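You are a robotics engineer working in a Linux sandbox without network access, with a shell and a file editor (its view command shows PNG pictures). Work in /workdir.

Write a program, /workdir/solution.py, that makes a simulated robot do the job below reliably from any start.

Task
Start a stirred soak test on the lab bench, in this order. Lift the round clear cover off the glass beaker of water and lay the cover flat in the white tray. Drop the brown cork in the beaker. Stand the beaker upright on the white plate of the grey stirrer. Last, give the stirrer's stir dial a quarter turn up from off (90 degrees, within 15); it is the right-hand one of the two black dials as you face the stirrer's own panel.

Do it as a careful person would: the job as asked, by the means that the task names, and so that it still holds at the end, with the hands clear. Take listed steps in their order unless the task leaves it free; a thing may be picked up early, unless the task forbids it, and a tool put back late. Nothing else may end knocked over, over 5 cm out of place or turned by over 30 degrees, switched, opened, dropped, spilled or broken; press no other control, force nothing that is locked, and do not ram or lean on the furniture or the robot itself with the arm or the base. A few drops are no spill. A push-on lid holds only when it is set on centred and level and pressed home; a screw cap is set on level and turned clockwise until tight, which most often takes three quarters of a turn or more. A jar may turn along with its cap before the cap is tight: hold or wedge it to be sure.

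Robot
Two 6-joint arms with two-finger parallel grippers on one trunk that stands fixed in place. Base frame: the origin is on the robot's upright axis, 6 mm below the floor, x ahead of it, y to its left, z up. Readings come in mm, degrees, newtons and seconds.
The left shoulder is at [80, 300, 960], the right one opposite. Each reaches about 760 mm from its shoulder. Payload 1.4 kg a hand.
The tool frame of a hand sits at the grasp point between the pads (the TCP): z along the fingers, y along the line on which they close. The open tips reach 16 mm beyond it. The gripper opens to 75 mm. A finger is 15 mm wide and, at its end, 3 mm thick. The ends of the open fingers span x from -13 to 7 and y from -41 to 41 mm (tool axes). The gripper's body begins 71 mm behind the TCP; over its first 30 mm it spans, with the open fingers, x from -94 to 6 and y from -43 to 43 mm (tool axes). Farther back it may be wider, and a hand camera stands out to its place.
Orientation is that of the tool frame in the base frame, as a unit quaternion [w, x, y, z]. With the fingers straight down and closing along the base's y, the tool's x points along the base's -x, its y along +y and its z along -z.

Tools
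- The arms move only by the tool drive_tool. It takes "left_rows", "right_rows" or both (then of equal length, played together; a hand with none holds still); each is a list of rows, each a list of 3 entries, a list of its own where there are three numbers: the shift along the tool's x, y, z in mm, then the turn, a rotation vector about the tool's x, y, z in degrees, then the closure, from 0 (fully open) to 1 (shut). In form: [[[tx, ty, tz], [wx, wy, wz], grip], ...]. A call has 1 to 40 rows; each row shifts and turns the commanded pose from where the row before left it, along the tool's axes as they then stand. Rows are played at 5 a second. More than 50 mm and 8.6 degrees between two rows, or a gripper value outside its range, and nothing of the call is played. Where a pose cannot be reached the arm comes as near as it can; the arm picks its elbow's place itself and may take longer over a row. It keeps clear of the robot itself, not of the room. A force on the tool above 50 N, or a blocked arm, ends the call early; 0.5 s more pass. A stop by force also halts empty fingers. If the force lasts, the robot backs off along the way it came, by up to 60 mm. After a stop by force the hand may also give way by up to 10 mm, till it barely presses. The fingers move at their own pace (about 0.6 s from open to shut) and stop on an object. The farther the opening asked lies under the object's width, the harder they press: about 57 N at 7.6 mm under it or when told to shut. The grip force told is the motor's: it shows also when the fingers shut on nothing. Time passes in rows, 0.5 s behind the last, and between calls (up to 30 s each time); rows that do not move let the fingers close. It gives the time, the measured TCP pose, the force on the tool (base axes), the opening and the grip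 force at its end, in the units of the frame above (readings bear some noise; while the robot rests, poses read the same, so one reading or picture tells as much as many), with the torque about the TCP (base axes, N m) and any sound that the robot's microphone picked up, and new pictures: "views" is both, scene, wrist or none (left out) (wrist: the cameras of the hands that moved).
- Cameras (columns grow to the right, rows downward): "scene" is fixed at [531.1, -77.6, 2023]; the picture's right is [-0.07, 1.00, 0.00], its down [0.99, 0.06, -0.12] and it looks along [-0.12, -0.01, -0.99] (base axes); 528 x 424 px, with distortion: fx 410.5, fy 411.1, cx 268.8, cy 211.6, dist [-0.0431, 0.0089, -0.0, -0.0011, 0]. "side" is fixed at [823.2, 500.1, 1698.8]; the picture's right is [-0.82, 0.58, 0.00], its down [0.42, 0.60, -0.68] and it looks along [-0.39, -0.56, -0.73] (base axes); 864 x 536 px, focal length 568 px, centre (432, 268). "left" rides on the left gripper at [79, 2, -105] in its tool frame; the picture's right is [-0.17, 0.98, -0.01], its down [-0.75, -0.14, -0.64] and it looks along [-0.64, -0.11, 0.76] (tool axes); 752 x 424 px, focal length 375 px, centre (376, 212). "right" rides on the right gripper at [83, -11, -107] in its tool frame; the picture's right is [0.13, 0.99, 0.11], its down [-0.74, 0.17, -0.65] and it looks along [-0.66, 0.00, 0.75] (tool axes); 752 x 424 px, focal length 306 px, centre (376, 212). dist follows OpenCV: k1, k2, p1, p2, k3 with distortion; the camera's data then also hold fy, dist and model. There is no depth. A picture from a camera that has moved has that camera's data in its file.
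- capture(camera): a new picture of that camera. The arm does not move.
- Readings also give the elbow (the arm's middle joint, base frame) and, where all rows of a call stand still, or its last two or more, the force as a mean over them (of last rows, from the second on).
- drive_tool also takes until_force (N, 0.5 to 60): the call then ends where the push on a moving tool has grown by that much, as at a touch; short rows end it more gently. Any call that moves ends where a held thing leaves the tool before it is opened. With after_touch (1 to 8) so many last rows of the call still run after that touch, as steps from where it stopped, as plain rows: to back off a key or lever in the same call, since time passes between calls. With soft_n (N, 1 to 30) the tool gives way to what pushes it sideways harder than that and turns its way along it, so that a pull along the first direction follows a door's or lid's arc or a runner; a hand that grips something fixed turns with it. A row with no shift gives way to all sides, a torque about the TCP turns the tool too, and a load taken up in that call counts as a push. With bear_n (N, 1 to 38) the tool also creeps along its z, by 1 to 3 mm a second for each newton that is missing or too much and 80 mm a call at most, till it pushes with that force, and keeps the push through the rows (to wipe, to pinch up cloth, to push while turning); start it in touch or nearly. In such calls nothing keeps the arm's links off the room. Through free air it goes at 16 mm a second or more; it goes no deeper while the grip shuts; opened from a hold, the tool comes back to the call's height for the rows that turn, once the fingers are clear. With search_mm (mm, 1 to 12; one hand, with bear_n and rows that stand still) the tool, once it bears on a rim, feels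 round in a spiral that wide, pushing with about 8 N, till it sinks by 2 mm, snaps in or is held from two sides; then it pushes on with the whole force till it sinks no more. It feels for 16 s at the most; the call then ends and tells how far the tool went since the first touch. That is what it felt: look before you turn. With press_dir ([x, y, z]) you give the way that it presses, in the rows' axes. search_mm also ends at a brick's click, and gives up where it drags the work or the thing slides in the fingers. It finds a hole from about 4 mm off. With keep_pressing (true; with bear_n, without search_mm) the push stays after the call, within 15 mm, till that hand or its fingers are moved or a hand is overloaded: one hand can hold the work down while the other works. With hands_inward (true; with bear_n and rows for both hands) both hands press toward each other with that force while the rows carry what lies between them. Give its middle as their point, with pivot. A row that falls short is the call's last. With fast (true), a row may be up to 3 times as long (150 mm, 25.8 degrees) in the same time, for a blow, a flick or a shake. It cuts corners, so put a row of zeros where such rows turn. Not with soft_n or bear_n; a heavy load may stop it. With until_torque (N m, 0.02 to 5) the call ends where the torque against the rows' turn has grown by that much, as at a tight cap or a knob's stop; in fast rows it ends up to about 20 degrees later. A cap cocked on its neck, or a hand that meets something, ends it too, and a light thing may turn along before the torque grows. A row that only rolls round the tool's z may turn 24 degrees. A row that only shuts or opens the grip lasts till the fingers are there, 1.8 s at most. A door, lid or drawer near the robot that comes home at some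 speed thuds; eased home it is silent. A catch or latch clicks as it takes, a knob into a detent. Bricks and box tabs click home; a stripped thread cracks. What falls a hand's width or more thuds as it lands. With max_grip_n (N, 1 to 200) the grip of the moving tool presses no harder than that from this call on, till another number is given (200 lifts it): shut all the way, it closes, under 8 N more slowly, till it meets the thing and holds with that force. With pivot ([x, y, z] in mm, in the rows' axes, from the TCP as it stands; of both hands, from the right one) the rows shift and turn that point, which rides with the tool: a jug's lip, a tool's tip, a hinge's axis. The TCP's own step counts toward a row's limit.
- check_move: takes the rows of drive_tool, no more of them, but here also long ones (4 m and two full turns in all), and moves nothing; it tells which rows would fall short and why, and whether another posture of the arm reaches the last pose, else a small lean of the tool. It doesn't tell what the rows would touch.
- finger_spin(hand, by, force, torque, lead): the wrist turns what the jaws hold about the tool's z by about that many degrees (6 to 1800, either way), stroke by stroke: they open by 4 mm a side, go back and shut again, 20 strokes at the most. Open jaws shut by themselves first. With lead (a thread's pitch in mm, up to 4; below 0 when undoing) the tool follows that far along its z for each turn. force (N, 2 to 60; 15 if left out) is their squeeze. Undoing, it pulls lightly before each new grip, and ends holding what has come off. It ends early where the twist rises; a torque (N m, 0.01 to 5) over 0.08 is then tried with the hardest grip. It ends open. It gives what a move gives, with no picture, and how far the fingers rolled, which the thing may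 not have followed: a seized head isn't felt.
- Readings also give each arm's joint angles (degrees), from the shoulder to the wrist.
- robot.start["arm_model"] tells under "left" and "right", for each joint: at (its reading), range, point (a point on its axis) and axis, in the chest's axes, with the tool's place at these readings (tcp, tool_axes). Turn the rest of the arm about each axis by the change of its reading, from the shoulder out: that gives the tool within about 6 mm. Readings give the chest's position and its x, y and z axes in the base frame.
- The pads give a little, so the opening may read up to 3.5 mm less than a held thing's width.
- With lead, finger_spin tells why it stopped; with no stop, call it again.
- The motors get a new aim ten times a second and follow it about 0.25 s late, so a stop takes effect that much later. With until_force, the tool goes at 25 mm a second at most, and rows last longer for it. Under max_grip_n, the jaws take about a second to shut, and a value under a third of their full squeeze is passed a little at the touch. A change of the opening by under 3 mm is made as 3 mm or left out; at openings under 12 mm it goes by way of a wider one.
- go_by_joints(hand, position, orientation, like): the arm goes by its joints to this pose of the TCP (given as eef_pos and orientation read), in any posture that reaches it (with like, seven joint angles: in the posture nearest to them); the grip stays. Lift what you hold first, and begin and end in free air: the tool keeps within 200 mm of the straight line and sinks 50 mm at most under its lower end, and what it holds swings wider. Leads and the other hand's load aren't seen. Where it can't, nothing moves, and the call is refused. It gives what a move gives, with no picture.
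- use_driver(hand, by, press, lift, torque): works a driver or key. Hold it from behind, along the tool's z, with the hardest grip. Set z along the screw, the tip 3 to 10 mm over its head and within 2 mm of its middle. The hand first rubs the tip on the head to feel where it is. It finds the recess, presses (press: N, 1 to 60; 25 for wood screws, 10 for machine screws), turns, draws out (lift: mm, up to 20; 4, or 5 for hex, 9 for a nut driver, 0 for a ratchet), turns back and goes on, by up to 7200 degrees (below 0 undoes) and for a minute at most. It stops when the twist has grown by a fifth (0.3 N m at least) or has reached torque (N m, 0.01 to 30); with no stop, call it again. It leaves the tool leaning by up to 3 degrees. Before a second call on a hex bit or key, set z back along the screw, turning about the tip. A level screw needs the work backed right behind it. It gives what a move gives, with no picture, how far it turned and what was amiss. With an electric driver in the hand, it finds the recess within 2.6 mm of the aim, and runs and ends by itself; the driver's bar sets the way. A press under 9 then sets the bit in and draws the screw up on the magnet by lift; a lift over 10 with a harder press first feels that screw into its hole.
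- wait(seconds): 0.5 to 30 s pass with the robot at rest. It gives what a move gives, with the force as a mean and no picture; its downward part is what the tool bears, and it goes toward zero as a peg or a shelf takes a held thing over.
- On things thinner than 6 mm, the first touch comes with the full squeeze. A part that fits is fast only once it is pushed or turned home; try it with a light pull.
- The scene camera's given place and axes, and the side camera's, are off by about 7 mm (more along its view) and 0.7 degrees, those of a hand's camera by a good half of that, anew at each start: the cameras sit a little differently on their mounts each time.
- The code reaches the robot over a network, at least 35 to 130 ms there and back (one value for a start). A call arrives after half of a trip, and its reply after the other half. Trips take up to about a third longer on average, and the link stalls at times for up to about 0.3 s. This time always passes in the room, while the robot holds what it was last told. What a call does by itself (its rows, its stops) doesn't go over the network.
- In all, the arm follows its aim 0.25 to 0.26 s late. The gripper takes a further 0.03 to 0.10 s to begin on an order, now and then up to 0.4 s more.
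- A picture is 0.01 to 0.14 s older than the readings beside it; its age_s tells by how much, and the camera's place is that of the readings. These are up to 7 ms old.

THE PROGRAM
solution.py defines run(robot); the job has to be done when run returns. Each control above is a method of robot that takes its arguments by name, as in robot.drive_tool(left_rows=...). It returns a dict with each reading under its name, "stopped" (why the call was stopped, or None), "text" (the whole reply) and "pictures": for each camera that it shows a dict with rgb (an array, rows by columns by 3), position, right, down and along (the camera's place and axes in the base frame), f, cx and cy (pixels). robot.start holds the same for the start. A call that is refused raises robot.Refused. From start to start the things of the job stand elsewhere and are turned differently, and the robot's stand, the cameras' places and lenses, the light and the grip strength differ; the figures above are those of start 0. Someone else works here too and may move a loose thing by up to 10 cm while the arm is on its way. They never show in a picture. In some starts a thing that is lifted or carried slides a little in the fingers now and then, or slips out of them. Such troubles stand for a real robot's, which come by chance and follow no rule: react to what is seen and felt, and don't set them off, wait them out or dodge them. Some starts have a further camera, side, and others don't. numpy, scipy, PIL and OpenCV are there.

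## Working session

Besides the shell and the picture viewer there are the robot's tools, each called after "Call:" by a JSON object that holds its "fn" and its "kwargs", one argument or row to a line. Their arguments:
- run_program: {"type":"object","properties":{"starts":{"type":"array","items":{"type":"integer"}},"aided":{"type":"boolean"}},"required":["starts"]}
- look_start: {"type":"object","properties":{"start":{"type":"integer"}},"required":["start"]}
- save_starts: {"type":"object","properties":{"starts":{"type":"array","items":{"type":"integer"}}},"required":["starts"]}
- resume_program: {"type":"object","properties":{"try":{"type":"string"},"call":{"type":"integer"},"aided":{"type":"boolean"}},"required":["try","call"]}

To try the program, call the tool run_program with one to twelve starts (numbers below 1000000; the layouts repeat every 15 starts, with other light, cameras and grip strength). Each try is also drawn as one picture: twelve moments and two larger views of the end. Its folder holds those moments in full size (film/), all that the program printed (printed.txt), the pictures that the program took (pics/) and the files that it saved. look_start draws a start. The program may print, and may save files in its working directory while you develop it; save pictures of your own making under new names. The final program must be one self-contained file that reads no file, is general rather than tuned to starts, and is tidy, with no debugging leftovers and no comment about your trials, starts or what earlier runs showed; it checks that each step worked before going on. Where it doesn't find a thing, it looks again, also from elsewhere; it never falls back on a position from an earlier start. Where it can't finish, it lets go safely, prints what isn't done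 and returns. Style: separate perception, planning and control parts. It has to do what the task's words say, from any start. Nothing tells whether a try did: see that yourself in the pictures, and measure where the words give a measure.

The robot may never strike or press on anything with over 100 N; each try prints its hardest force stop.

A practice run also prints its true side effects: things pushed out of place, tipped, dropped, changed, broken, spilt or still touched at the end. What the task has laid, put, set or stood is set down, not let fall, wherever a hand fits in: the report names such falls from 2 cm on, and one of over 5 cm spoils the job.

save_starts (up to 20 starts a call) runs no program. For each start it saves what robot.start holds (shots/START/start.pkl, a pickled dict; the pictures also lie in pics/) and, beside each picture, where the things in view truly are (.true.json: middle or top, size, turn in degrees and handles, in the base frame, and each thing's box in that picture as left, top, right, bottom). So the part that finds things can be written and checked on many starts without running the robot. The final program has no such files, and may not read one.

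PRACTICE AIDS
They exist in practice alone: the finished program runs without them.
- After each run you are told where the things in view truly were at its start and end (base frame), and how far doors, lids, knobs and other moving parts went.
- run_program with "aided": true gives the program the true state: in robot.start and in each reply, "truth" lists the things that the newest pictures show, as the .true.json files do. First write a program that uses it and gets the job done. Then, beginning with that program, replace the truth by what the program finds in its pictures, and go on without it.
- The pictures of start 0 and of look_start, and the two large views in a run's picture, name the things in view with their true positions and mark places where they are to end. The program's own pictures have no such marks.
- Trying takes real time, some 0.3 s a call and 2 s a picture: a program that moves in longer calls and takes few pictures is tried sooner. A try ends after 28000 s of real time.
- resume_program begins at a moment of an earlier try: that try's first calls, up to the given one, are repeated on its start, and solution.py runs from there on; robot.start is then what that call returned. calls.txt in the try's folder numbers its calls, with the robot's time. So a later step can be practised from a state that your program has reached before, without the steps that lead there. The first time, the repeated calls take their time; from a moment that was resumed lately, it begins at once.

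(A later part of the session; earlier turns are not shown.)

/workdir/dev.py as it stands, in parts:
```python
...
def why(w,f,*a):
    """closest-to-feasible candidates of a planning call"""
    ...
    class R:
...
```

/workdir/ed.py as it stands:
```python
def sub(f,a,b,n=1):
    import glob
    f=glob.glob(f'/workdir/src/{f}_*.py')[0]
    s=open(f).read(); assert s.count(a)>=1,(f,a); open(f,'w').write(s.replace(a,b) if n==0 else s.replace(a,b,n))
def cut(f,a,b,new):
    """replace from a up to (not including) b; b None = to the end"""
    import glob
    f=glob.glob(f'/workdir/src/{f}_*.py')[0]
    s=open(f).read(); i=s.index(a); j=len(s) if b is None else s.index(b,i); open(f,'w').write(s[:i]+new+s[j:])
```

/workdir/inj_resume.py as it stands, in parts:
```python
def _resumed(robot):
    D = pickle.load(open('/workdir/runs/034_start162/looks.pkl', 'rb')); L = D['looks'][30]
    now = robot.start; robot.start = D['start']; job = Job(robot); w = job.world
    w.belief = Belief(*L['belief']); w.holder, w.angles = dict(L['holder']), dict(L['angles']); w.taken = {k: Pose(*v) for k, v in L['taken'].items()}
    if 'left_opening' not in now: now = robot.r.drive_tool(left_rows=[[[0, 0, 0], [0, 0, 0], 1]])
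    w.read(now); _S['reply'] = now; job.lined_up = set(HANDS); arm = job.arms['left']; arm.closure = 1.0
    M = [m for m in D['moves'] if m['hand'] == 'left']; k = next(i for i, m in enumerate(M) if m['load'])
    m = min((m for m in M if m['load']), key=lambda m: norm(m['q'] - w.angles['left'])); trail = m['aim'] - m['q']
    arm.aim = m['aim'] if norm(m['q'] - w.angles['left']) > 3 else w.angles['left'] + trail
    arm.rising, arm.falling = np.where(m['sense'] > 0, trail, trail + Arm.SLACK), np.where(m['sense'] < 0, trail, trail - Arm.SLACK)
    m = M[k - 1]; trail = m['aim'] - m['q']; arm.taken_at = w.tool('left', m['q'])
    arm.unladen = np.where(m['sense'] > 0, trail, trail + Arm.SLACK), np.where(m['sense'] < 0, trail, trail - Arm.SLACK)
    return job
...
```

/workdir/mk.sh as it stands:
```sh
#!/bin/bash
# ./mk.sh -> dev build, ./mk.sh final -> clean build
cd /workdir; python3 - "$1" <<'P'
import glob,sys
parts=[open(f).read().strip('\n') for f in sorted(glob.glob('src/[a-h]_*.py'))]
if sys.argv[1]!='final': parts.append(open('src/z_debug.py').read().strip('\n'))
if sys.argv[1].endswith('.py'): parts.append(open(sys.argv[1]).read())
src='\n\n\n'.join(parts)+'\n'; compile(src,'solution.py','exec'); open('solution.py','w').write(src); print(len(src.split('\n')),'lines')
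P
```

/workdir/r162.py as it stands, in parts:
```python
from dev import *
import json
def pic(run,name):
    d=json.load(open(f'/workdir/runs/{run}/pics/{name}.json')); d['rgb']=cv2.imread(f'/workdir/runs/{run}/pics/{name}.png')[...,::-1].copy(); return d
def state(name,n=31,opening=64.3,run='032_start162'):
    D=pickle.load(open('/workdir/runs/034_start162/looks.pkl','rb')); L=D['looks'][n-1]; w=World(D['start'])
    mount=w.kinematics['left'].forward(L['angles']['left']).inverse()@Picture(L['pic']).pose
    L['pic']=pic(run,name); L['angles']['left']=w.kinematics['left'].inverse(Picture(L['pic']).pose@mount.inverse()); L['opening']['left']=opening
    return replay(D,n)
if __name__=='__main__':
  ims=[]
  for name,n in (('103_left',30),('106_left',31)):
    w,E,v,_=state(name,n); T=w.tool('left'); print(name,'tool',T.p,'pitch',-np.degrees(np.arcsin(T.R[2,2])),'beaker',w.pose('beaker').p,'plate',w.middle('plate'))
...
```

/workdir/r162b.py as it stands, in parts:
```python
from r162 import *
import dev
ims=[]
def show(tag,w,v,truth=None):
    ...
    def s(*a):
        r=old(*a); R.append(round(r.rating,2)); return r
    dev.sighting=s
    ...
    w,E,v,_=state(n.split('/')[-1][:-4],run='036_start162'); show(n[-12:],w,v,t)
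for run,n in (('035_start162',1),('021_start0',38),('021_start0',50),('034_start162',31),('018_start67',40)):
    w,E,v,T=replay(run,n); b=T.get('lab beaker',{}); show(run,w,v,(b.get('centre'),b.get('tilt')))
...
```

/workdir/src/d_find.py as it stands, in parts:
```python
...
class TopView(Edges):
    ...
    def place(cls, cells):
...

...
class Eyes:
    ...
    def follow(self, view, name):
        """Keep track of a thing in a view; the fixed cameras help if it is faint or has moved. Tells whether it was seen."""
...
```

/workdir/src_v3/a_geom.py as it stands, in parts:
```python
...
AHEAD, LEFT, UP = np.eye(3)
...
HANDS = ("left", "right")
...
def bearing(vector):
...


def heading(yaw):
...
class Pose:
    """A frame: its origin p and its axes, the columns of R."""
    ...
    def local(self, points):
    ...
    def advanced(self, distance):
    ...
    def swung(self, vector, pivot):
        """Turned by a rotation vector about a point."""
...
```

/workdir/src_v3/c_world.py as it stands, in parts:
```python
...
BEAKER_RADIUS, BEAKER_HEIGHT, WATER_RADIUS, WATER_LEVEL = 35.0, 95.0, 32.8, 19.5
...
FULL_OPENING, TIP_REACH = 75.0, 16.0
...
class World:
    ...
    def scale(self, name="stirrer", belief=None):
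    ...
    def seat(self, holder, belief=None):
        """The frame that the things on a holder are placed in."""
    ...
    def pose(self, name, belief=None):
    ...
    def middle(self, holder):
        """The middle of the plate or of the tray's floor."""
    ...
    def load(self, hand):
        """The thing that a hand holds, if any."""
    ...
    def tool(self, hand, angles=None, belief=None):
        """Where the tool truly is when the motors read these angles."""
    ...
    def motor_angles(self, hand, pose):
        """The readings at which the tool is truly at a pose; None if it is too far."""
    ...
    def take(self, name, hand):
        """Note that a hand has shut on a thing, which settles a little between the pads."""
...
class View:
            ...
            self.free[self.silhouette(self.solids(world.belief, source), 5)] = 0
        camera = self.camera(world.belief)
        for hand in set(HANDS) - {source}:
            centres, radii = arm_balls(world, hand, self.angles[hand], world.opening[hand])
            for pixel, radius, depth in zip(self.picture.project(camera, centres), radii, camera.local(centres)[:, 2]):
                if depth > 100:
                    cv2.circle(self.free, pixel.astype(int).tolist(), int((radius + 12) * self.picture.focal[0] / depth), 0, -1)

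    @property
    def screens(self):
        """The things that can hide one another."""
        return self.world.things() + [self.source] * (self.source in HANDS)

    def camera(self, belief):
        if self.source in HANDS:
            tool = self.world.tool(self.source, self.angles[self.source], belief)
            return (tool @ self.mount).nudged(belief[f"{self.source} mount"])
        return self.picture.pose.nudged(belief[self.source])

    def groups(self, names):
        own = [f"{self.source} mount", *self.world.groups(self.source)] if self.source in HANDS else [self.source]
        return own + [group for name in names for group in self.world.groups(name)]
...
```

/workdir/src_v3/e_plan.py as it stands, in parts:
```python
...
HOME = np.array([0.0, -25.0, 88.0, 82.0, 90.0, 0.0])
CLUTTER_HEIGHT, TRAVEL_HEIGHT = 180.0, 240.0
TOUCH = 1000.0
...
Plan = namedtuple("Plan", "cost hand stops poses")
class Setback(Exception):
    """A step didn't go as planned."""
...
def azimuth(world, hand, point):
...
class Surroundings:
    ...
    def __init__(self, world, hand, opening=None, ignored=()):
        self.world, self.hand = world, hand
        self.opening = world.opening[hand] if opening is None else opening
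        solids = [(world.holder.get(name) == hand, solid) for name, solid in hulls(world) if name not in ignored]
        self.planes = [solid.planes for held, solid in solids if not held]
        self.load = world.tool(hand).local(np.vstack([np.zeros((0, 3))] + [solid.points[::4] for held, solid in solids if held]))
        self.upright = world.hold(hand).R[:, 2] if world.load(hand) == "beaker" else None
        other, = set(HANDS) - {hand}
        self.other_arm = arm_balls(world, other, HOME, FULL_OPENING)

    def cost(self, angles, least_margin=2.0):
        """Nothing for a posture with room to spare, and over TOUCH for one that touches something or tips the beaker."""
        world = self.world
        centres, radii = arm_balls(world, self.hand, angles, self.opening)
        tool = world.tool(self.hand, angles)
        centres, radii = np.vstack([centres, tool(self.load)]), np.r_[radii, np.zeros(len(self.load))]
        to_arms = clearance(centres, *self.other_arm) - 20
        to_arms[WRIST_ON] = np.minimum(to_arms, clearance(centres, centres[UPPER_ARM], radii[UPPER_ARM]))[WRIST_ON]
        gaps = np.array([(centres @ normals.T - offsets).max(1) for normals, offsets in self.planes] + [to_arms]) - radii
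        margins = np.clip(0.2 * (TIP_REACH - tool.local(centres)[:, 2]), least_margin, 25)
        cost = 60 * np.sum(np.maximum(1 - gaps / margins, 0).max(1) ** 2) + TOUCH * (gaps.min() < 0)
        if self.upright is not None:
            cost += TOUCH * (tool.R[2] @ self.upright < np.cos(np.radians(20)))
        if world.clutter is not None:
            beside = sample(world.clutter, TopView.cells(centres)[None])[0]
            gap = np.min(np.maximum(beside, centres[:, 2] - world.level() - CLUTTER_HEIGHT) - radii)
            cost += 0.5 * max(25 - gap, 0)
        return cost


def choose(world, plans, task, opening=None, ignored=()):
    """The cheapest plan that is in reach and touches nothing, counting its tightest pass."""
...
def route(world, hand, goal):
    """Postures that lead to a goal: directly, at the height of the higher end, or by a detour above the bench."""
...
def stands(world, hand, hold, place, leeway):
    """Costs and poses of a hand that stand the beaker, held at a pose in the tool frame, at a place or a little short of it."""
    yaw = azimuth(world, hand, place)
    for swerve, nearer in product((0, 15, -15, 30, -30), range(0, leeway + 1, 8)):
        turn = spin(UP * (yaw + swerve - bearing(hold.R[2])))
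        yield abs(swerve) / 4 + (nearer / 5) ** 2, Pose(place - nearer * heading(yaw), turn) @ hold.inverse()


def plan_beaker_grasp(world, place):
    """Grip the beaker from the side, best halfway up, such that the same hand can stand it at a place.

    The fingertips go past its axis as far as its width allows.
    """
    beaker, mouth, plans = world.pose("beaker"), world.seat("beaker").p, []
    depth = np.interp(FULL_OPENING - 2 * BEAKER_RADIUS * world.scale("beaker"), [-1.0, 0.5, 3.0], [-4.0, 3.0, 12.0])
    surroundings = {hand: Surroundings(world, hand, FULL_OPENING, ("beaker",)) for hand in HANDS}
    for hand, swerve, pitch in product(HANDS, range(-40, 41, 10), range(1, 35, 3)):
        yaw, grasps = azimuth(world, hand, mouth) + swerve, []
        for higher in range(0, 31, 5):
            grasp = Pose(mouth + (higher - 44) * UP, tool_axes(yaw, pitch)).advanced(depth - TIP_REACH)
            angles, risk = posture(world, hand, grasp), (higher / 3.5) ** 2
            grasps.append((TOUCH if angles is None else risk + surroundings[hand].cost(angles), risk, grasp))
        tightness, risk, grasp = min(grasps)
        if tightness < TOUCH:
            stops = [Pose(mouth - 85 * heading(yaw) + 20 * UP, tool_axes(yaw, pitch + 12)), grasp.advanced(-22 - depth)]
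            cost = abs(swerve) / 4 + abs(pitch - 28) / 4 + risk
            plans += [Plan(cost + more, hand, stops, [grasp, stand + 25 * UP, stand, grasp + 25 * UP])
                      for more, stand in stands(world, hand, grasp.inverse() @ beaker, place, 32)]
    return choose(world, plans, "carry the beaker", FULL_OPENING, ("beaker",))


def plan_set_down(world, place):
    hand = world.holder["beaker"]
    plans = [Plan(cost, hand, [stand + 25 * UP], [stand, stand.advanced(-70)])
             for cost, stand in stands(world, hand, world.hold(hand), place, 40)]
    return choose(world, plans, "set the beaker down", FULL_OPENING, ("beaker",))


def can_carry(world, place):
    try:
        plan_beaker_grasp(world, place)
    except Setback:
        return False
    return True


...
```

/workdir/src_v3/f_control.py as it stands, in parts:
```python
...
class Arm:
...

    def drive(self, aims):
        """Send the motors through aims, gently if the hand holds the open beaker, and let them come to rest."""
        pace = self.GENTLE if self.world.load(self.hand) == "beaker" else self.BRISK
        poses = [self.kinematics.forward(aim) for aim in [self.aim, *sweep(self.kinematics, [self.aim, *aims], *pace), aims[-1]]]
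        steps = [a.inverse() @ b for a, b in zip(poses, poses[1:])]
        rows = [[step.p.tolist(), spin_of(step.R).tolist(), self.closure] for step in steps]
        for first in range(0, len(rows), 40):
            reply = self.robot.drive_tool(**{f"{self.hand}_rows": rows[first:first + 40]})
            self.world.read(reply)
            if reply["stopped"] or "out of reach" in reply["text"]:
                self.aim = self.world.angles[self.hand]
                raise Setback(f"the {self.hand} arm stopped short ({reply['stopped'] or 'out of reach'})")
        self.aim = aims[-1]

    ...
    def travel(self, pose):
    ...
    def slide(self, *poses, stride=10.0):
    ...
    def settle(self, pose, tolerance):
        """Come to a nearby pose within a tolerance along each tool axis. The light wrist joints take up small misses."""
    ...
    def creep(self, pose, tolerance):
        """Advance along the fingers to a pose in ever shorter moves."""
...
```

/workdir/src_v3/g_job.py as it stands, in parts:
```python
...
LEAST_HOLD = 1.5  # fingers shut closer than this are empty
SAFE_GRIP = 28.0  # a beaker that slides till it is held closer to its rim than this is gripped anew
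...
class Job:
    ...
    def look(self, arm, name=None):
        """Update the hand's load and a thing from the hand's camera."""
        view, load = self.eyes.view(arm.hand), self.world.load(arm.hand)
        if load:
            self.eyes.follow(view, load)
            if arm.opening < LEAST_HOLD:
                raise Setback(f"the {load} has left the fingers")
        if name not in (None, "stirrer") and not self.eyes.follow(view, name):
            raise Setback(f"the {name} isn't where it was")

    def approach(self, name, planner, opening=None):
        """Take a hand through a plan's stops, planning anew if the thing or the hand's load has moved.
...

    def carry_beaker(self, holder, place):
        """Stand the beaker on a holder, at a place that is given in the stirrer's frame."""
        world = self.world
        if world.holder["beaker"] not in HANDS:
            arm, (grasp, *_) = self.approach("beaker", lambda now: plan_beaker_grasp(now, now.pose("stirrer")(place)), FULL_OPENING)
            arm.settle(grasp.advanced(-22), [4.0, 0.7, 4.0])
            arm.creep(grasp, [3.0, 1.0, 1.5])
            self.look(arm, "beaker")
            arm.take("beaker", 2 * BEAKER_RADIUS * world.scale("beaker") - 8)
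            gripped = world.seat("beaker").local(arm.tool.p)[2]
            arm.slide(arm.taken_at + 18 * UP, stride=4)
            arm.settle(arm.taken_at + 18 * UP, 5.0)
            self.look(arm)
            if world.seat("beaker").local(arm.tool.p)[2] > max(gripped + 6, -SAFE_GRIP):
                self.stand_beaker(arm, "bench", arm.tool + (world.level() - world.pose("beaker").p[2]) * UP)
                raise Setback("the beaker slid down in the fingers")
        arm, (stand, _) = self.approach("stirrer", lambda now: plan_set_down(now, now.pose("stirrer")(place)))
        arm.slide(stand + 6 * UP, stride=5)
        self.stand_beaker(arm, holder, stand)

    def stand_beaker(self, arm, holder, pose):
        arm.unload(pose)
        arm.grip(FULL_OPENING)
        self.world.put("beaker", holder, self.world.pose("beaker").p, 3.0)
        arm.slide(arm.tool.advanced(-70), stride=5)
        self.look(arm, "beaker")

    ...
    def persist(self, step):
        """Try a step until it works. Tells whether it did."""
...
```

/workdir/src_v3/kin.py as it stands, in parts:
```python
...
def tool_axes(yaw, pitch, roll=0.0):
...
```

View /workdir/v/a.png

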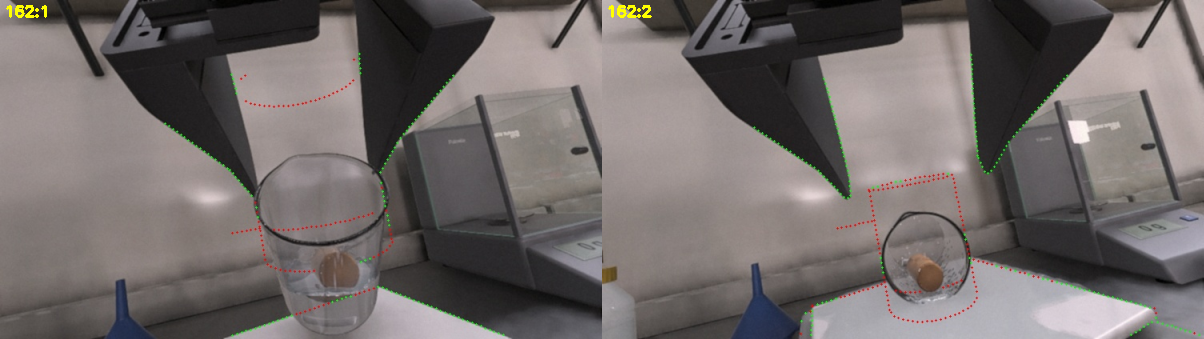

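```bash
cd /workdir && sed -i "s/('035_start162',1),/('017_start128',27),/; s/R.append(round(r.rating,2))/R.append(round(float(r.rating),2))/; s/,truth,'\\\\n    ',R)/,truth,len(R))/" r162b.py && python3 r162b.py; grep -n "seen beaker.* \(left\|right\) \[\|PLAN set the\|SETBACK\|GRIP 0.0" runs/021_start0/out.txt runs/018_start65/out.txt runs/018_start67/out.txt | cut -c1-190
```

```text
032 rating 0.79 [713.77 263.42 975.42] tilt 44.0 4.2s 717 267 976 44 27
107_left.png rating 0.78 [645.72  87.63 946.02] tilt 1.1 1.4s 647 92 943 2 9
109_left.png rating 0.79 [659.48 128.8  942.25] tilt 0.1 1.4s 658 133 939 3 9
111_left.png rating 0.74 [672.94 140.37 947.54] tilt 4.0 1.5s 668 139 945 4 9
114_left.png rating 0.64 [695.87 160.03 961.83] tilt 7.1 1.5s 683 159 961 8 9
116_left.png rating 0.60 [707.09 240.38 973.71] tilt 35.8 2.5s 717 238 976 38 15
118_left.png rating 0.75 [708.39 262.31 976.13] tilt 39.1 2.5s 711 266 976 38 15
017_start128 rating 0.55 [ 657.78 -342.99  990.39] tilt 1.1 1.5s (None, None) 9
021_start0 rating 0.41 [ 671.21   34.82 1093.38] tilt 6.6 7.8s ([517.0, -142.0, 985.0], 0) 45
021_start0 rating 0.05 [ 680.92   41.42 1114.09] tilt 0.3 8.0s ([532.0, -137.0, 985.0], 0) 45
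034_start162 rating 0.62 [672.59 269.66 989.95] tilt 1.0 1.5s ([675.0, 273.0, 989.0], 1) 9
018_start67 rating 0.73 [621.45 -53.57 968.26] tilt 2.3 1.4s ([623.0, -50.0, 965.0], 0) 9
runs/021_start0/out.txt:73:    r GRIP 0.0 -> 4.2 57.4 shift [-0.   0.2 -0. ] F [-3.1, -0.7, 0.5]
runs/021_start0/out.txt:116:    l GRIP 0.0 -> 45.9 56.7 shift [ 0.2  0.7 -0.6] F [-6.3, 0.1, -0.1]
runs/021_start0/out.txt:148:  SETBACK no hand has the reach and the room to carry the beaker
runs/021_start0/out.txt:170:    r GRIP 0.0 -> 72.9 18.7 shift [ 0.1 -0.1  0. ] F [-5.3, -1.8, 0.8]
runs/021_start0/out.txt:175:     seen beaker True 0.74 right [ 641.2 -153.1  949.1] tilt 0.5 moved [-0.3 -0.4  0.1] in tool [48.9  0.2 37.9] dia 73.9
runs/021_start0/out.txt:176:  PLAN set the beaker down right c0 y0 p31 r0 0.0s
runs/021_start0/out.txt:180:     seen beaker True 0.72 right [ 522.4 -113.5  958.4] tilt 0.4 moved [ 0.2 -0.1 -0.1] in tool [49.   0.1 38.1] dia 73.9
runs/021_start0/out.txt:231:    r GRIP 0.0 -> 72.8 16.7 shift [0.3 0.  0.2] F [-2.6, -1.5, 0.6]
runs/021_start0/out.txt:236:     seen beaker True 0.66 0.65 0.66 0.65 0.54 0.57 0.34 right [ 522.  -110.8  946.8] tilt 0.5 moved [-1.5 -0.6 -1.3] in tool [60.2  0.5 19.4] dia 74.0
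runs/021_start0/out.txt:237:  PLAN set the beaker down right c46 y15 p7 r0 0.0s
runs/021_start0/out.txt:239:  SETBACK the right arm stopped short (stopped in row 6 (right hand): the held thing left the tool; the commanded pose is now the measured one)
runs/021_start0/out.txt:242:    r GRIP 0.0 -> 3.6 0.0 shift [ 0.3 -0.9  0.2] F [2.3, 0.9, 0.6]
runs/021_start0/out.txt:258:  PLAN set the beaker down right c46 y15 p7 r0 0.0s
runs/021_start0/out.txt:262:     seen beaker True 0.11 0.29 0.30 0.27 0.25 0.32 0.40 right [ 671.9   37.  1046.2] tilt 2.1 moved [ -6.2  -4.5 -35.2] in tool [95.8  1.9 14.6] dia 74.0
runs/021_start0/out.txt:263:  SETBACK the beaker has left the fingers
runs/021_start0/out.txt:266:    r GRIP 0.0 -> 0.0 38.4 shift [0. 0. 0.] F [-7.6, -3.5, -2.9]
runs/021_start0/out.txt:338:    r GRIP 0.0 -> 71.7 16.6 shift [ 0.2  0.  -0.1] F [-3.4, -0.9, 0.9]
runs/021_start0/out.txt:343:     seen beaker True 0.73 right [ 512.2 -143.5  951.3] tilt 1.0 moved [0.9 1.2 1.7] in tool [54.9  0.5 12.9] dia 74.0
runs/021_start0/out.txt:344:  PLAN set the beaker down right c39 y30 p0 r-1 0.1s
runs/021_start0/out.txt:346:  SETBACK the right arm stopped short (stopped in row 5 (right hand): the held thing left the tool; the commanded pose is now the measured one)
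runs/021_start0/out.txt:349:    r GRIP 0.0 -> 7.8 0.1 shift [ 0.4 -1.1 -0.1] F [-0.2, -0.4, 2.2]
runs/021_start0/out.txt:370:  PLAN set the beaker down right c39 y30 p0 r-1 0.1s
runs/021_start0/out.txt:374:     seen beaker False 0.05 0.13 0.00 0.13 0.07 0.07 0.09 right [ 680.9   41.7 1063.9] tilt 0.3 moved [0. 0. 0.] in tool [54.9  0.5 12.9] dia 74.0
runs/021_start0/out.txt:375:  SETBACK the beaker has left the fingers
runs/021_start0/out.txt:378:    r GRIP 0.0 -> 0.0 0.0 shift [0. 0. 0.] F [-8.3, -3.4, -2.6]
runs/021_start0/out.txt:459:    r GRIP 0.0 -> 72.1 16.5 shift [ 0.1 -0.2 -0. ] F [-3.5, -0.9, -0.3]
runs/021_start0/out.txt:464:     seen beaker True 0.65 0.66 0.65 0.67 0.49 0.51 0.43 right [ 529.  -136.3  951.6] tilt 1.5 moved [1.5 0.5 4. ] in tool [52.6  0.9 18.3] dia 74.0
runs/021_start0/out.txt:465:  PLAN set the beaker down right c40 y15 p6 r-0 0.0s
runs/021_start0/out.txt:469:     seen beaker True 0.60 0.64 0.64 0.63 0.63 0.42 0.39 right [ 673.4   34.8 1053.1] tilt 1.5 moved [-0.2 -0.3 -0.1] in tool [52.7  0.9 18. ] dia 74.0
runs/021_start0/out.txt:506:    r GRIP 0.0 -> 9.4 56.9 shift [ 0.4 -0.2  0.4] F [-3.1, -1.8, 0.4]
runs/018_start65/out.txt:74:    r GRIP 0.0 -> 4.0 53.0 shift [ 0.  -0.1 -0.6] F [-1.6, 2.7, 1.0]
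runs/018_start65/out.txt:110:    r GRIP 0.0 -> 42.9 52.8 shift [ 1.1  1.5 -2.9] F [-4.1, -2.2, 0.1]
runs/018_start65/out.txt:118:  SETBACK the right arm stopped short (the held thing left the tool)
runs/018_start65/out.txt:121:    r GRIP 0.0 -> 0.0 38.0 shift [0. 0. 0.] F [7.0, 4.7, 1.6]
runs/018_start65/out.txt:171:  SETBACK the cork isn't in the beaker
runs/018_start65/out.txt:174:  SETBACK no hand has the reach and the room to draw back
runs/018_start65/out.txt:228:    r GRIP 0.0 -> 44.2 52.5 shift [ 2.5 -0.   0.3] F [5.2, 3.0, 1.9]
runs/018_start65/out.txt:281:    r GRIP 0.0 -> 64.7 53.1 shift [ 1.4 -0.6  1. ] F [-1.6, 1.1, 0.2]
runs/018_start65/out.txt:287:     seen beaker True 0.72 right [ 505.2 -467.8  852.9] tilt 1.5 moved [ 2.3  2.1 -8.9] in tool [51.2  1.6 39. ] dia 67.6
runs/018_start65/out.txt:294:  SETBACK the beaker slid down in the fingers
runs/018_start65/out.txt:350:    r GRIP 0.0 -> 64.7 52.4 shift [-0.1  0.  -0.2] F [-1.6, 0.2, 0.2]
runs/018_start65/out.txt:355:     seen beaker True 0.79 right [ 504.3 -468.7  864. ] tilt 3.0 moved [-0.8 -0.   0.7] in tool [42.5 -0.2 31.9] dia 67.6
runs/018_start65/out.txt:356:  PLAN set the beaker down right c2 y0 p32 r1 0.0s
runs/018_start65/out.txt:360:     seen beaker True 0.19 0.66 0.66 0.58 0.66 0.66 0.37 right [ 663.4 -368.6  959.1] tilt 6.6 moved [ 6.1 -0.8 -6.9] in tool [45.2 -0.2 40.8] dia 67.6
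runs/018_start65/out.txt:361:  PLAN set the beaker down right c0 y-0 p38 r0 0.0s
runs/018_start65/out.txt:365:     seen beaker True 0.65 0.68 0.58 0.68 0.68 0.30 0.31 right [ 653.3 -365.8  966.8] tilt 0.6 moved [ 0.   0.1 -0.1] in tool [45.2 -0.2 40.9] dia 67.6
runs/018_start65/out.txt:389:    r GRIP 0.0 -> 8.2 52.5 shift [ 0.3  0.3 -0.1] F [1.9, 2.0, -0.3]
runs/018_start67/out.txt:75:    r GRIP 0.0 -> 4.2 59.9 shift [0.4 0.2 0.3] F [-2.9, -1.4, 1.1]
runs/018_start67/out.txt:120:    l GRIP 0.0 -> 45.6 60.1 shift [-1.  -0.9 -1.4] F [-3.6, -2.3, 0.5]
runs/018_start67/out.txt:127:  SETBACK the left arm stopped short (the held thing left the tool)
runs/018_start67/out.txt:129:    l GRIP 0.0 -> 0.0 46.6 shift [0. 0. 0.] F [-2.1, 2.0, -0.4]
runs/018_start67/out.txt:196:  SETBACK the cork isn't in the beaker
runs/018_start67/out.txt:198:  SETBACK no hand has the reach and the room to draw back
runs/018_start67/out.txt:266:    l GRIP 0.0 -> 46.2 60.0 shift [ 1.9 -0.8  0.8] F [-4.7, 2.2, 0.5]
runs/018_start67/out.txt:330:    l GRIP 0.0 -> 70.8 59.9 shift [0.  0.  0.1] F [0.5, -1.1, 0.8]
runs/018_start67/out.txt:335:     seen beaker True 0.55 0.59 0.41 0.73 0.73 0.72 0.53 left [619.4 -53.4 918.6] tilt 2.3 moved [ -0.2  -0.1 -15.4] in tool [61.3 -0.3 40.8] dia 73.2
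runs/018_start67/out.txt:354:  SETBACK the beaker slid down in the fingers
runs/018_start67/out.txt:436:    l GRIP 0.0 -> 70.8 60.1 shift [ 0.1  0.1 -0.2] F [-3.0, 2.2, -0.3]
runs/018_start67/out.txt:441:     seen beaker True 0.76 left [618.7 -54.2 934.8] tilt 1.4 moved [-1.4  0.   1.3] in tool [51.6 -0.5 32. ] dia 73.3
runs/018_start67/out.txt:442:  PLAN set the beaker down left c3 y0 p24 r1 0.0s
runs/018_start67/out.txt:446:     seen beaker True 0.60 0.68 0.70 0.70 0.71 0.34 0.38 left [ 647.4  158.1 1035.3] tilt 0.6 moved [ 1.1  0.4 -0.9] in tool [52.   0.2 33.3] dia 73.3
runs/018_start67/out.txt:471:    r GRIP 0.0 -> 9.2 59.8 shift [ 0.3 -0.   0.3] F [-2.8, -4.3, 0.6]
```

View /workdir/v/a.png

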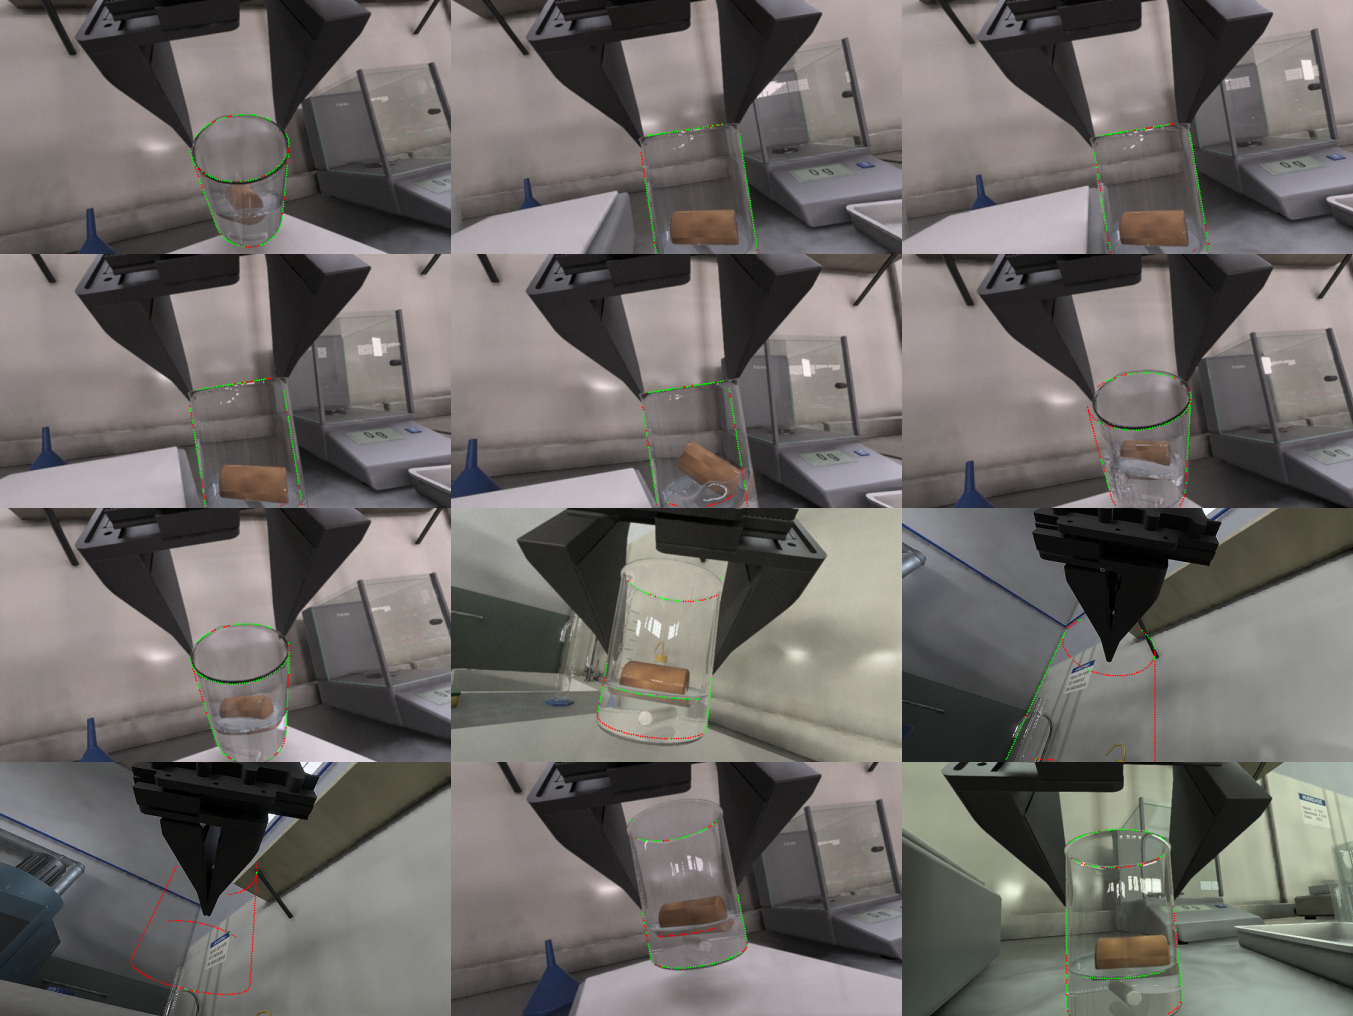

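```bash
cd /workdir && cat > e2.py <<'E'
from ed import *
sub('e','''CLUTTER_HEIGHT, TRAVEL_HEIGHT = 180.0, 240.0''','''CLUTTER_HEIGHT, TRAVEL_HEIGHT, HOVER = 180.0, 240.0, 25.0''')
sub('e','''        self.upright = world.hold(hand).R[:, 2] if world.load(hand) == "beaker" else None
''','''        self.load_axis = world.hold(hand).R[:, 2]
        self.most_tilt = max(20, self.tilt(world.tool(hand)) + 10) if world.load(hand) == "beaker" else 180
''')
sub('e','''    def cost(self, angles, least_margin=2.0):''','''    def tilt(self, tool):
        """How far from upright the load is at a pose of the tool."""
        return np.degrees(np.arccos(np.clip(tool.R[2] @ self.load_axis, -1, 1)))

    def cost(self, angles, least_margin=2.0):''')
sub('e',''' + TOUCH * (gaps.min() < 0)
        if self.upright is not None:
            cost += TOUCH * (tool.R[2] @ self.upright < np.cos(np.radians(20)))
''','''
        cost += TOUCH * (gaps.min() < 0 or self.tilt(tool) > self.most_tilt)
''')
sub('e','bearing(hold.R[2])))','bearing(hold.R[1]) + 90))')
sub('e','[grasp, stand + 25 * UP, stand, grasp + 25 * UP]','[grasp, stand + HOVER * UP, stand, grasp + HOVER * UP]')
cut('e','def plan_set_down(','def can_carry(','''def plan_lift(world, place):
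    """Raise the beaker till it clears the height of a place, drawing it in if need be."""
    hand = world.holder["beaker"]
    lifted = world.tool(hand) + (place[2] + HOVER - world.pose("beaker").p[2]) * UP
    inward = -heading(azimuth(world, hand, lifted.p))
    return choose(world, [Plan(back, hand, [], [lifted + back * inward]) for back in range(0, 200, 10)], "raise the beaker")


def plan_set_down(world, place):
    """Stand the beaker at a place. Where the wrist can't hold it upright there, it may lean a little: it rights itself."""
    hand, plans = world.holder["beaker"], []
    hold, radius = world.hold(hand), BEAKER_RADIUS * world.scale("beaker")
    for lean in range(-18, 19, 6):
        foot = hold.swung(lean * LEFT, hold.p).advanced(-radius * abs(np.sin(np.radians(lean))))
        plans += [Plan(cost + 25 * abs(lean), hand, [stand + HOVER * UP], [stand, stand.advanced(-70)])
                  for cost, stand in stands(world, hand, foot, place, 40)]
    return choose(world, plans, "set the beaker down", FULL_OPENING, ("beaker",))


''')
sub('g','''        if load:
            self.eyes.follow(view, load)
            if arm.opening < LEAST_HOLD:
                raise Setback(f"the {load} has left the fingers")
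''','''        if load and (arm.opening < LEAST_HOLD or not self.eyes.follow(view, load)):
            raise Setback(f"the {load} doesn't show between the fingers")
''')
E
python3 e2.py && cat > r162c.py <<'E'
from r162 import *
for name,run in (('106_left','032_start162'),('107_left','036_start162'),('118_left','036_start162')):
    w,E,v,_=state(name,run=run); E.follow(v,'beaker'); T=w.tool('left'); print(name,'tool',T.p,'q',w.angles['left'])
    try:
        t=time.time(); p=plan_set_down(w,w.middle('plate')); P=p.poses[0]; B=P@w.hold('left'); print('  cost',p.cost,'pitch',-np.degrees(np.arcsin(P.R[2,2])),'beaker',B.p-w.middle('plate'),'lean',np.degrees(np.arccos(min(1,B.R[2,2]))),time.time()-t)
        print('  route',len(route(w,'left',w.motor_angles('left',p.stops[0]))))
    except Setback as e: print('  ',e); why(w,plan_set_down,w.middle('plate'))
    for pitch in range(30,80,5):
        print(pitch,[ (lambda q: None if q is None else round(q[2]))(w.motor_angles('left',Pose(w.middle('plate')+[-n,0,95+h],tool_axes(-3,pitch)))) for n,h in ((0,0),(0,25),(40,0),(40,25))],end='; ')
    print()
E
python3 r162c.py
```

```text
106_left tool [ 682.61  266.32 1021.6 ] q [ 2.53 36.61 66.12 14.8  89.38 -1.16]
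   no hand has the reach and the room to set the beaker down
set the beaker down 0 of 210 reachable
30 [67, 61, 83, 77]; 35 [56, 48, 74, 68]; 40 [41, 23, 64, 56]; 45 [None, None, 51, 40]; 50 [None, None, 31, None]; 55 [None, None, None, None]; 60 [None, None, None, None]; 65 [None, None, None, None]; 70 [None, None, None, None]; 75 [None, None, None, None]; 
107_left tool [646.4   87.47 996.47] q [ 25.57  47.04  48.93  31.91 118.13  20.71]
  cost 2.5600000000000005 pitch 34.98695537140408 beaker [-7.99  0.4   0.  ] lean 0.0 0.019626379013061523
  route 10
30 [67, 61, 83, 77]; 35 [56, 48, 74, 68]; 40 [41, 22, 64, 56]; 45 [None, None, 51, 40]; 50 [None, None, 31, None]; 55 [None, None, None, None]; 60 [None, None, None, None]; 65 [None, None, None, None]; 70 [None, None, None, None]; 75 [None, None, None, None]; 
118_left tool [ 681.32  264.99 1023.55] q [ 2.72 35.87 67.25 13.85 89.73 -0.77]
  cost 532.3076066462975 pitch 49.375671925571275 beaker [-39.95   2.    10.19] lean 17.998309812155913 0.028185367584228516
  route 6
30 [67, 61, 83, 77]; 35 [56, 48, 74, 68]; 40 [41, 22, 64, 56]; 45 [None, None, 51, 40]; 50 [None, None, 31, None]; 55 [None, None, None, None]; 60 [None, None, None, None]; 65 [None, None, None, None]; 70 [None, None, None, None]; 75 [None, None, None, None]; 
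```

```bash
cd /workdir && cat > e3.py <<'E'
from ed import *
sub('e','range(-18, 19, 6)','range(-30, 31, 6)')
sub('e',"it may lean a little: it rights itself.","it may lean, but only so far that it rights itself.")
sub('e','''    """Stand the beaker at a place. Where the wrist can't hold it upright there, it may lean, but only so far that it rights itself."""''',
'''    """Stand the beaker at a place: upright if the wrist allows, else leaning no more than it recovers from when let go."""''')
sub('f','''    def drive(self, aims):''','''    @property
    def origin(self):
        """The tool's pose that has its load where it was taken, though it may have slid since."""
        return self.taken_at @ Pose(self.world.taken[self.world.load(self.hand)].p - self.world.hold(self.hand).p)

    def drive(self, aims):''')
cut('g','    def carry_beaker(','    def stand_beaker(','''    def lift_beaker(self, place):
        """Take the beaker and raise it to a place's height, checking the hold just off the bench and again up there."""
        world = self.world
        arm, (grasp, *_) = self.approach("beaker", lambda now: plan_beaker_grasp(now, now.pose("stirrer")(place)), FULL_OPENING)
        arm.settle(grasp.advanced(-22), [4.0, 0.7, 4.0])
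        arm.creep(grasp, [3.0, 1.0, 1.5])
        self.look(arm, "beaker")
        arm.take("beaker", 2 * BEAKER_RADIUS * world.scale("beaker") - 8)
        gripped = world.seat("beaker").local(arm.tool.p)[2]
        arm.slide(arm.origin + 18 * UP, stride=4)
        arm.settle(arm.origin + 18 * UP, 5.0)
        self.look(arm)
        if world.seat("beaker").local(arm.tool.p)[2] > max(gripped + 6, -SAFE_GRIP):
            self.stand_beaker(arm, "bench", arm.origin)
            raise Setback("the beaker slid down in the fingers")
        arm.travel(*plan_lift(world, world.pose("stirrer")(place)).poses)
        self.look(arm)

    def carry_beaker(self, holder, place):
        """Stand the beaker on a holder, at a place that is given in the stirrer's frame."""
        if self.world.holder["beaker"] not in HANDS:
            self.lift_beaker(place)
        arm, (stand, _) = self.approach("stirrer", lambda now: plan_set_down(now, now.pose("stirrer")(place)))
        arm.slide(stand + 6 * UP, stride=5)
        self.stand_beaker(arm, holder, stand)

''')
sub('g','arm.taken_at','arm.origin',0)
E
python3 e3.py && python3 r162c.py | grep -v '^30' && ./mk.sh inj_resume.py
```

```text
106_left tool [ 682.61  266.32 1021.6 ] q [ 2.53 36.61 66.12 14.8  89.38 -1.16]
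  cost 655.6440059673479 pitch 48.827636129161895 beaker [-31.96   1.6   13.41] lean 23.996664629299172 0.03474307060241699
  route 6
107_left tool [646.4   87.47 996.47] q [ 25.57  47.04  48.93  31.91 118.13  20.71]
  cost 2.5600000000000005 pitch 34.98695537140408 beaker [-7.99  0.4   0.  ] lean 0.0 0.025635957717895508
  route 10
118_left tool [ 681.32  264.99 1023.55] q [ 2.72 35.87 67.25 13.85 89.73 -0.77]
  cost 532.3076066462975 pitch 49.375671925571275 beaker [-39.95   2.    10.19] lean 17.998309812155913 0.03173232078552246
  route 6
1953 lines
```

Call:
{"fn": "resume_program", "kwargs": {
  "try": "032_start162",
  "call": 85,
  "aided": true
}}

```text
start 162: the program ran to its end; ended at 187 s after 10 calls; force stops 0; side effects: none; picture: runs/037_start162/film.png
truly, at the start (base frame, mm): sample pot lid middle [668.0, 83.0, 919.0], turned -160.0 degrees; white weighing tray top [709.0, -160.0, 831.0], turned 0.0 degrees; agglomerate cork middle [557.0, 439.0, 838.0], turned -174.0 degrees; lab beaker middle [669.0, 84.0, 872.0], turned -160.0 degrees; plate top [678.0, 273.0, 922.0], turned -73.0 degrees; stirrer plate stir dial middle [548.0, 190.0, 874.0], turned to 0.0 degrees (shut 0.0, open 180.0); stirrer plate heat dial middle [524.0, 271.0, 874.0], turned to 270.0 degrees (shut 270.0, open 0.0); stirrer plate middle [664.0, 269.0, 874.0], turned -73.0 degrees; water jug middle [700.0, -338.0, 893.0], turned -49.0 degrees; lab bottle middle [539.0, 587.0, 889.0], turned -143.0 degrees; cap middle [539.0, 587.0, 944.0], turned -143.0 degrees; weighing tray middle [709.0, -160.0, 841.0], turned 0.0 degrees; wet bench left drawer middle [615.0, 535.0, 720.0], slid to 0.0 (shut 0.0, open 313.0); soak jar middle [652.0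, -566.0, 878.0], turned -109.0 degrees; wet bench right drawer middle [676.0, -57.0, 720.0], slid to -0.0 (shut 0.0, open 313.0)
truly, at the end (base frame, mm): sample pot lid middle [712.0, -160.0, 833.0], turned 179.0 degrees; white weighing tray top [709.0, -160.0, 831.0], turned 0.0 degrees; agglomerate cork middle [667.0, 270.0, 947.0], turned 79.0 degrees; lab beaker middle [668.0, 278.0, 966.0], turned -167.0 degrees; plate top [678.0, 273.0, 922.0], turned -73.0 degrees; stirrer plate stir dial middle [548.0, 190.0, 874.0], turned to 0.0 degrees (shut 0.0, open 180.0); stirrer plate middle [664.0, 269.0, 874.0], turned -73.0 degrees; stirrer plate heat dial middle [524.0, 271.0, 874.0], turned to 270.0 degrees (shut 270.0, open 0.0); cap middle [539.0, 587.0, 944.0], turned -143.0 degrees; lab bottle middle [539.0, 587.0, 889.0], turned -143.0 degrees; wet bench left drawer middle [615.0, 535.0, 720.0], slid to 0.0 (shut 0.0, open 313.0)
truly, parts that move: stirrer plate stir dial turns from 0 (shut) to 180 (open) degrees: 0 at the start, 0 to 0 on the way, 0 at the end; stirrer plate heat dial turns from 270 (shut) to 0 (open) degrees: 270 at the start, 270 to 270 on the way, 270 at the end; wet bench left drawer slides from 0 (shut) to 313 (open) mm: 0 at the start, 0 to 0 on the way, 0 at the end; wet bench right drawer slides from 0 (shut) to 313 (open) mm: -0 at the start, -0 to -0 on the way, -0 at the end; lab balance tare button slides from 0 (shut) to 2 (open) mm: -0 at the start, -0 to -0 on the way, -0 at the end
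result True
```

Call:
{"fn": "resume_program", "kwargs": {
  "try": "032_start162",
  "call": 86,
  "aided": true
}}

```text
start 162: the program ran to its end; ended at 195 s after 10 calls; force stops 0; side effects: none; picture: runs/038_start162/film.png
truly, at the start (base frame, mm): sample pot lid middle [668.0, 83.0, 919.0], turned -160.0 degrees; white weighing tray top [709.0, -160.0, 831.0], turned 0.0 degrees; agglomerate cork middle [557.0, 439.0, 838.0], turned -174.0 degrees; lab beaker middle [669.0, 84.0, 872.0], turned -160.0 degrees; plate top [678.0, 273.0, 922.0], turned -73.0 degrees; stirrer plate stir dial middle [548.0, 190.0, 874.0], turned to 0.0 degrees (shut 0.0, open 180.0); stirrer plate heat dial middle [524.0, 271.0, 874.0], turned to 270.0 degrees (shut 270.0, open 0.0); stirrer plate middle [664.0, 269.0, 874.0], turned -73.0 degrees; water jug middle [700.0, -338.0, 893.0], turned -49.0 degrees; lab bottle middle [539.0, 587.0, 889.0], turned -143.0 degrees; cap middle [539.0, 587.0, 944.0], turned -143.0 degrees; weighing tray middle [709.0, -160.0, 841.0], turned 0.0 degrees; wet bench left drawer middle [615.0, 535.0, 720.0], slid to 0.0 (shut 0.0, open 313.0); soak jar middle [652.0, -566.0, 878.0], turned -109.0 degrees; wet bench right drawer middle [676.0, -57.0, 720.0], slid to -0.0 (shut 0.0, open 313.0)
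truly, at the end (base frame, mm): sample pot lid middle [712.0, -160.0, 833.0], turned 179.0 degrees; white weighing tray top [709.0, -160.0, 831.0], turned 0.0 degrees; agglomerate cork middle [653.0, 273.0, 947.0], turned 36.0 degrees; lab beaker middle [652.0, 274.0, 966.0], turned -168.0 degrees; plate top [678.0, 273.0, 922.0], turned -73.0 degrees; stirrer plate stir dial middle [548.0, 190.0, 874.0], turned to 0.0 degrees (shut 0.0, open 180.0); stirrer plate heat dial middle [524.0, 271.0, 874.0], turned to 270.0 degrees (shut 270.0, open 0.0); stirrer plate middle [664.0, 269.0, 874.0], turned -73.0 degrees; cap middle [539.0, 587.0, 944.0], turned -143.0 degrees; lab bottle middle [539.0, 587.0, 889.0], turned -143.0 degrees; wet bench left drawer middle [615.0, 535.0, 720.0], slid to 0.0 (shut 0.0, open 313.0)
truly, parts that move: stirrer plate stir dial turns from 0 (shut) to 180 (open) degrees: 0 at the start, 0 to 0 on the way, 0 at the end; stirrer plate heat dial turns from 270 (shut) to 0 (open) degrees: 270 at the start, 270 to 270 on the way, 270 at the end; wet bench left drawer slides from 0 (shut) to 313 (open) mm: 0 at the start, 0 to 0 on the way, 0 at the end; wet bench right drawer slides from 0 (shut) to 313 (open) mm: -0 at the start, -0 to -0 on the way, -0 at the end
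result True
```

```bash
cd /workdir && for r in 037 038; do grep -v 'anchors\|lead\|TEXT' runs/${r}_start162/out.txt | sed -E 's/( [0-9]\.[0-9]{2}){6,}( [0-9]\.[0-9]{2})/ ..\2/' | cut -c1-190; done; cat inj_resume.py > inj_lift.py; cat >> inj_lift.py <<'E'
def _run(robot):
    job = _resumed(robot); arm = job.arms['left']
    arm.travel(*plan_lift(job.world, job.world.middle('plate')).poses); job.look(arm)
    print('result', job.persist(job.move_beaker))
E
./mk.sh inj_lift.py
```

```text
STEP move_beaker call 0 real 1
  PLAN set the beaker down left c0 y0 p34 r0 0.0s
    l n13 at [ 682.5  263.5 1026.4] miss [ 9.2 -5.2 32.8] F [ 6.2 -1.4  2.9] [ 3. 36. 67. 14. 90. -1.]
  PIC 1 left call 2 t 170 pot_lid [712, -160, 833] 0 agglomerate_cork [715, 263, 959] 92 lab_beaker [706, 263, 976] 28
     seen beaker True .. 0.79 left [723.9 257.5 937.1] tilt 28.2 moved [ 32.9  -3.9 -43.1] in tool [59.2 -0.8 79. ] dia 66.0
  PLAN set the beaker down left c330 y0 p44 r1 0.0s
    l n4 at [ 645.4  277.4 1038.6] miss [ -0.9   6.  -12.3] F [-13.5   1.   -8. ] [ 2. 46. 34. 53. 91. -3.]
  PIC 2 left call 4 t 176 agglomerate_cork [652, 282, 963] 81 lab_beaker [653, 281, 983] 11
     seen beaker True 0.78 left [659.2 277.7 940.6] tilt 11.0 moved [ 0.2 -0.1  0.1] in tool [59.  -0.9 79.1] dia 66.0
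    l n2 at [ 649.1  272.6 1027.7] miss [ 3.2  1.8 -4.2] F [ 6.6 -0.7  0.2]
    unload [3.2 1.9 1.8] -> [4.6 2.1 1.2] [7.4, -0.5, 4.9]
    l GRIP 75.0 -> 74.9 0.1 shift [ 0.1  0.2 -0.2] F [-0.6, 0.1, 0.7]
    l n14 at [ 599.9  274.8 1073.5] miss [ 1.1 -0.3 -0.4] F [6.3 0.4 2.4] [ 2. 28. 58. 44. 91. -2.]
  PIC 3 left call 10 t 187 agglomerate_cork [667, 270, 947] 90 lab_beaker [668, 278, 966] 0
     seen beaker True 0.74 plate [668.4 272.4 921.5] tilt 0.0 moved [-1.1  0.2 -0. ] in tool [ 68.2  -1.4 151.2] dia 66.0
END calls 10 real 342 clock 187.2
STEP move_beaker call 0 real 97
  PLAN set the beaker down left c0 y0 p34 r0 0.0s
    l n2 at [ 684.6  268.3 1020.3] miss [11.3 -0.4 26.8] F [-1.6 -0.4  1.5]
  PIC 1 left call 2 t 173 pot_lid [712, -160, 833] 0 agglomerate_cork [728, 271, 961] 89 lab_beaker [719, 269, 976] 45
     seen beaker True .. 0.80 left [747.8 263.  943.1] tilt 44.6 moved [ 54.3  -4.8 -31.8] in tool [39.  -1.5 92.6] dia 65.9
  PLAN set the beaker down left c655 y1 p49 r1 0.0s
    l n6 at [ 603.1  273.7 1038.2] miss [-10.5   1.  -17. ] F [-8.7  1.6 -5.9] [ 3. 42. 38. 61. 91. -2.]
  PIC 2 left call 4 t 182 agglomerate_cork [619, 283, 963] 87 lab_beaker [616, 280, 982] 20
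     seen beaker True .. 0.00 left [629.8 274.7 940.8] tilt 20.4 moved [ 1.4 -0.4  0.6] in tool [37.6 -1.8 92.9] dia 65.9
    l n3 at [ 613.   271.2 1037.8] miss [-0.1 -0.5  1.8] F [7.  0.2 0.2]
    unload [-0.3 -0.7  7.8] -> [6.7 1.8 0. ] [-4.1, -0.8, -1.9]
    l GRIP 75.0 -> 74.9 0.1 shift [-0.   0.3  0.2] F [3.0, -0.7, 1.4]
    l n14 at [ 573.6  275.4 1079.3] miss [ 1.5  0.  -2. ] F [ 5.3 -0.3  2.5] [ 3. 27. 57. 52. 91. -2.]
  PIC 3 left call 10 t 194 agglomerate_cork [653, 273, 947] 90 lab_beaker [652, 274, 966] 0
     seen beaker True 0.65 0.65 0.65 plate [653.4 270.1 921.5] tilt 0.0 moved [-2.6 -1.8  0. ] in tool [ 53.2  -4.7 167.6] dia 65.9
END calls 10 real 557 clock 194.4
1957 lines
```

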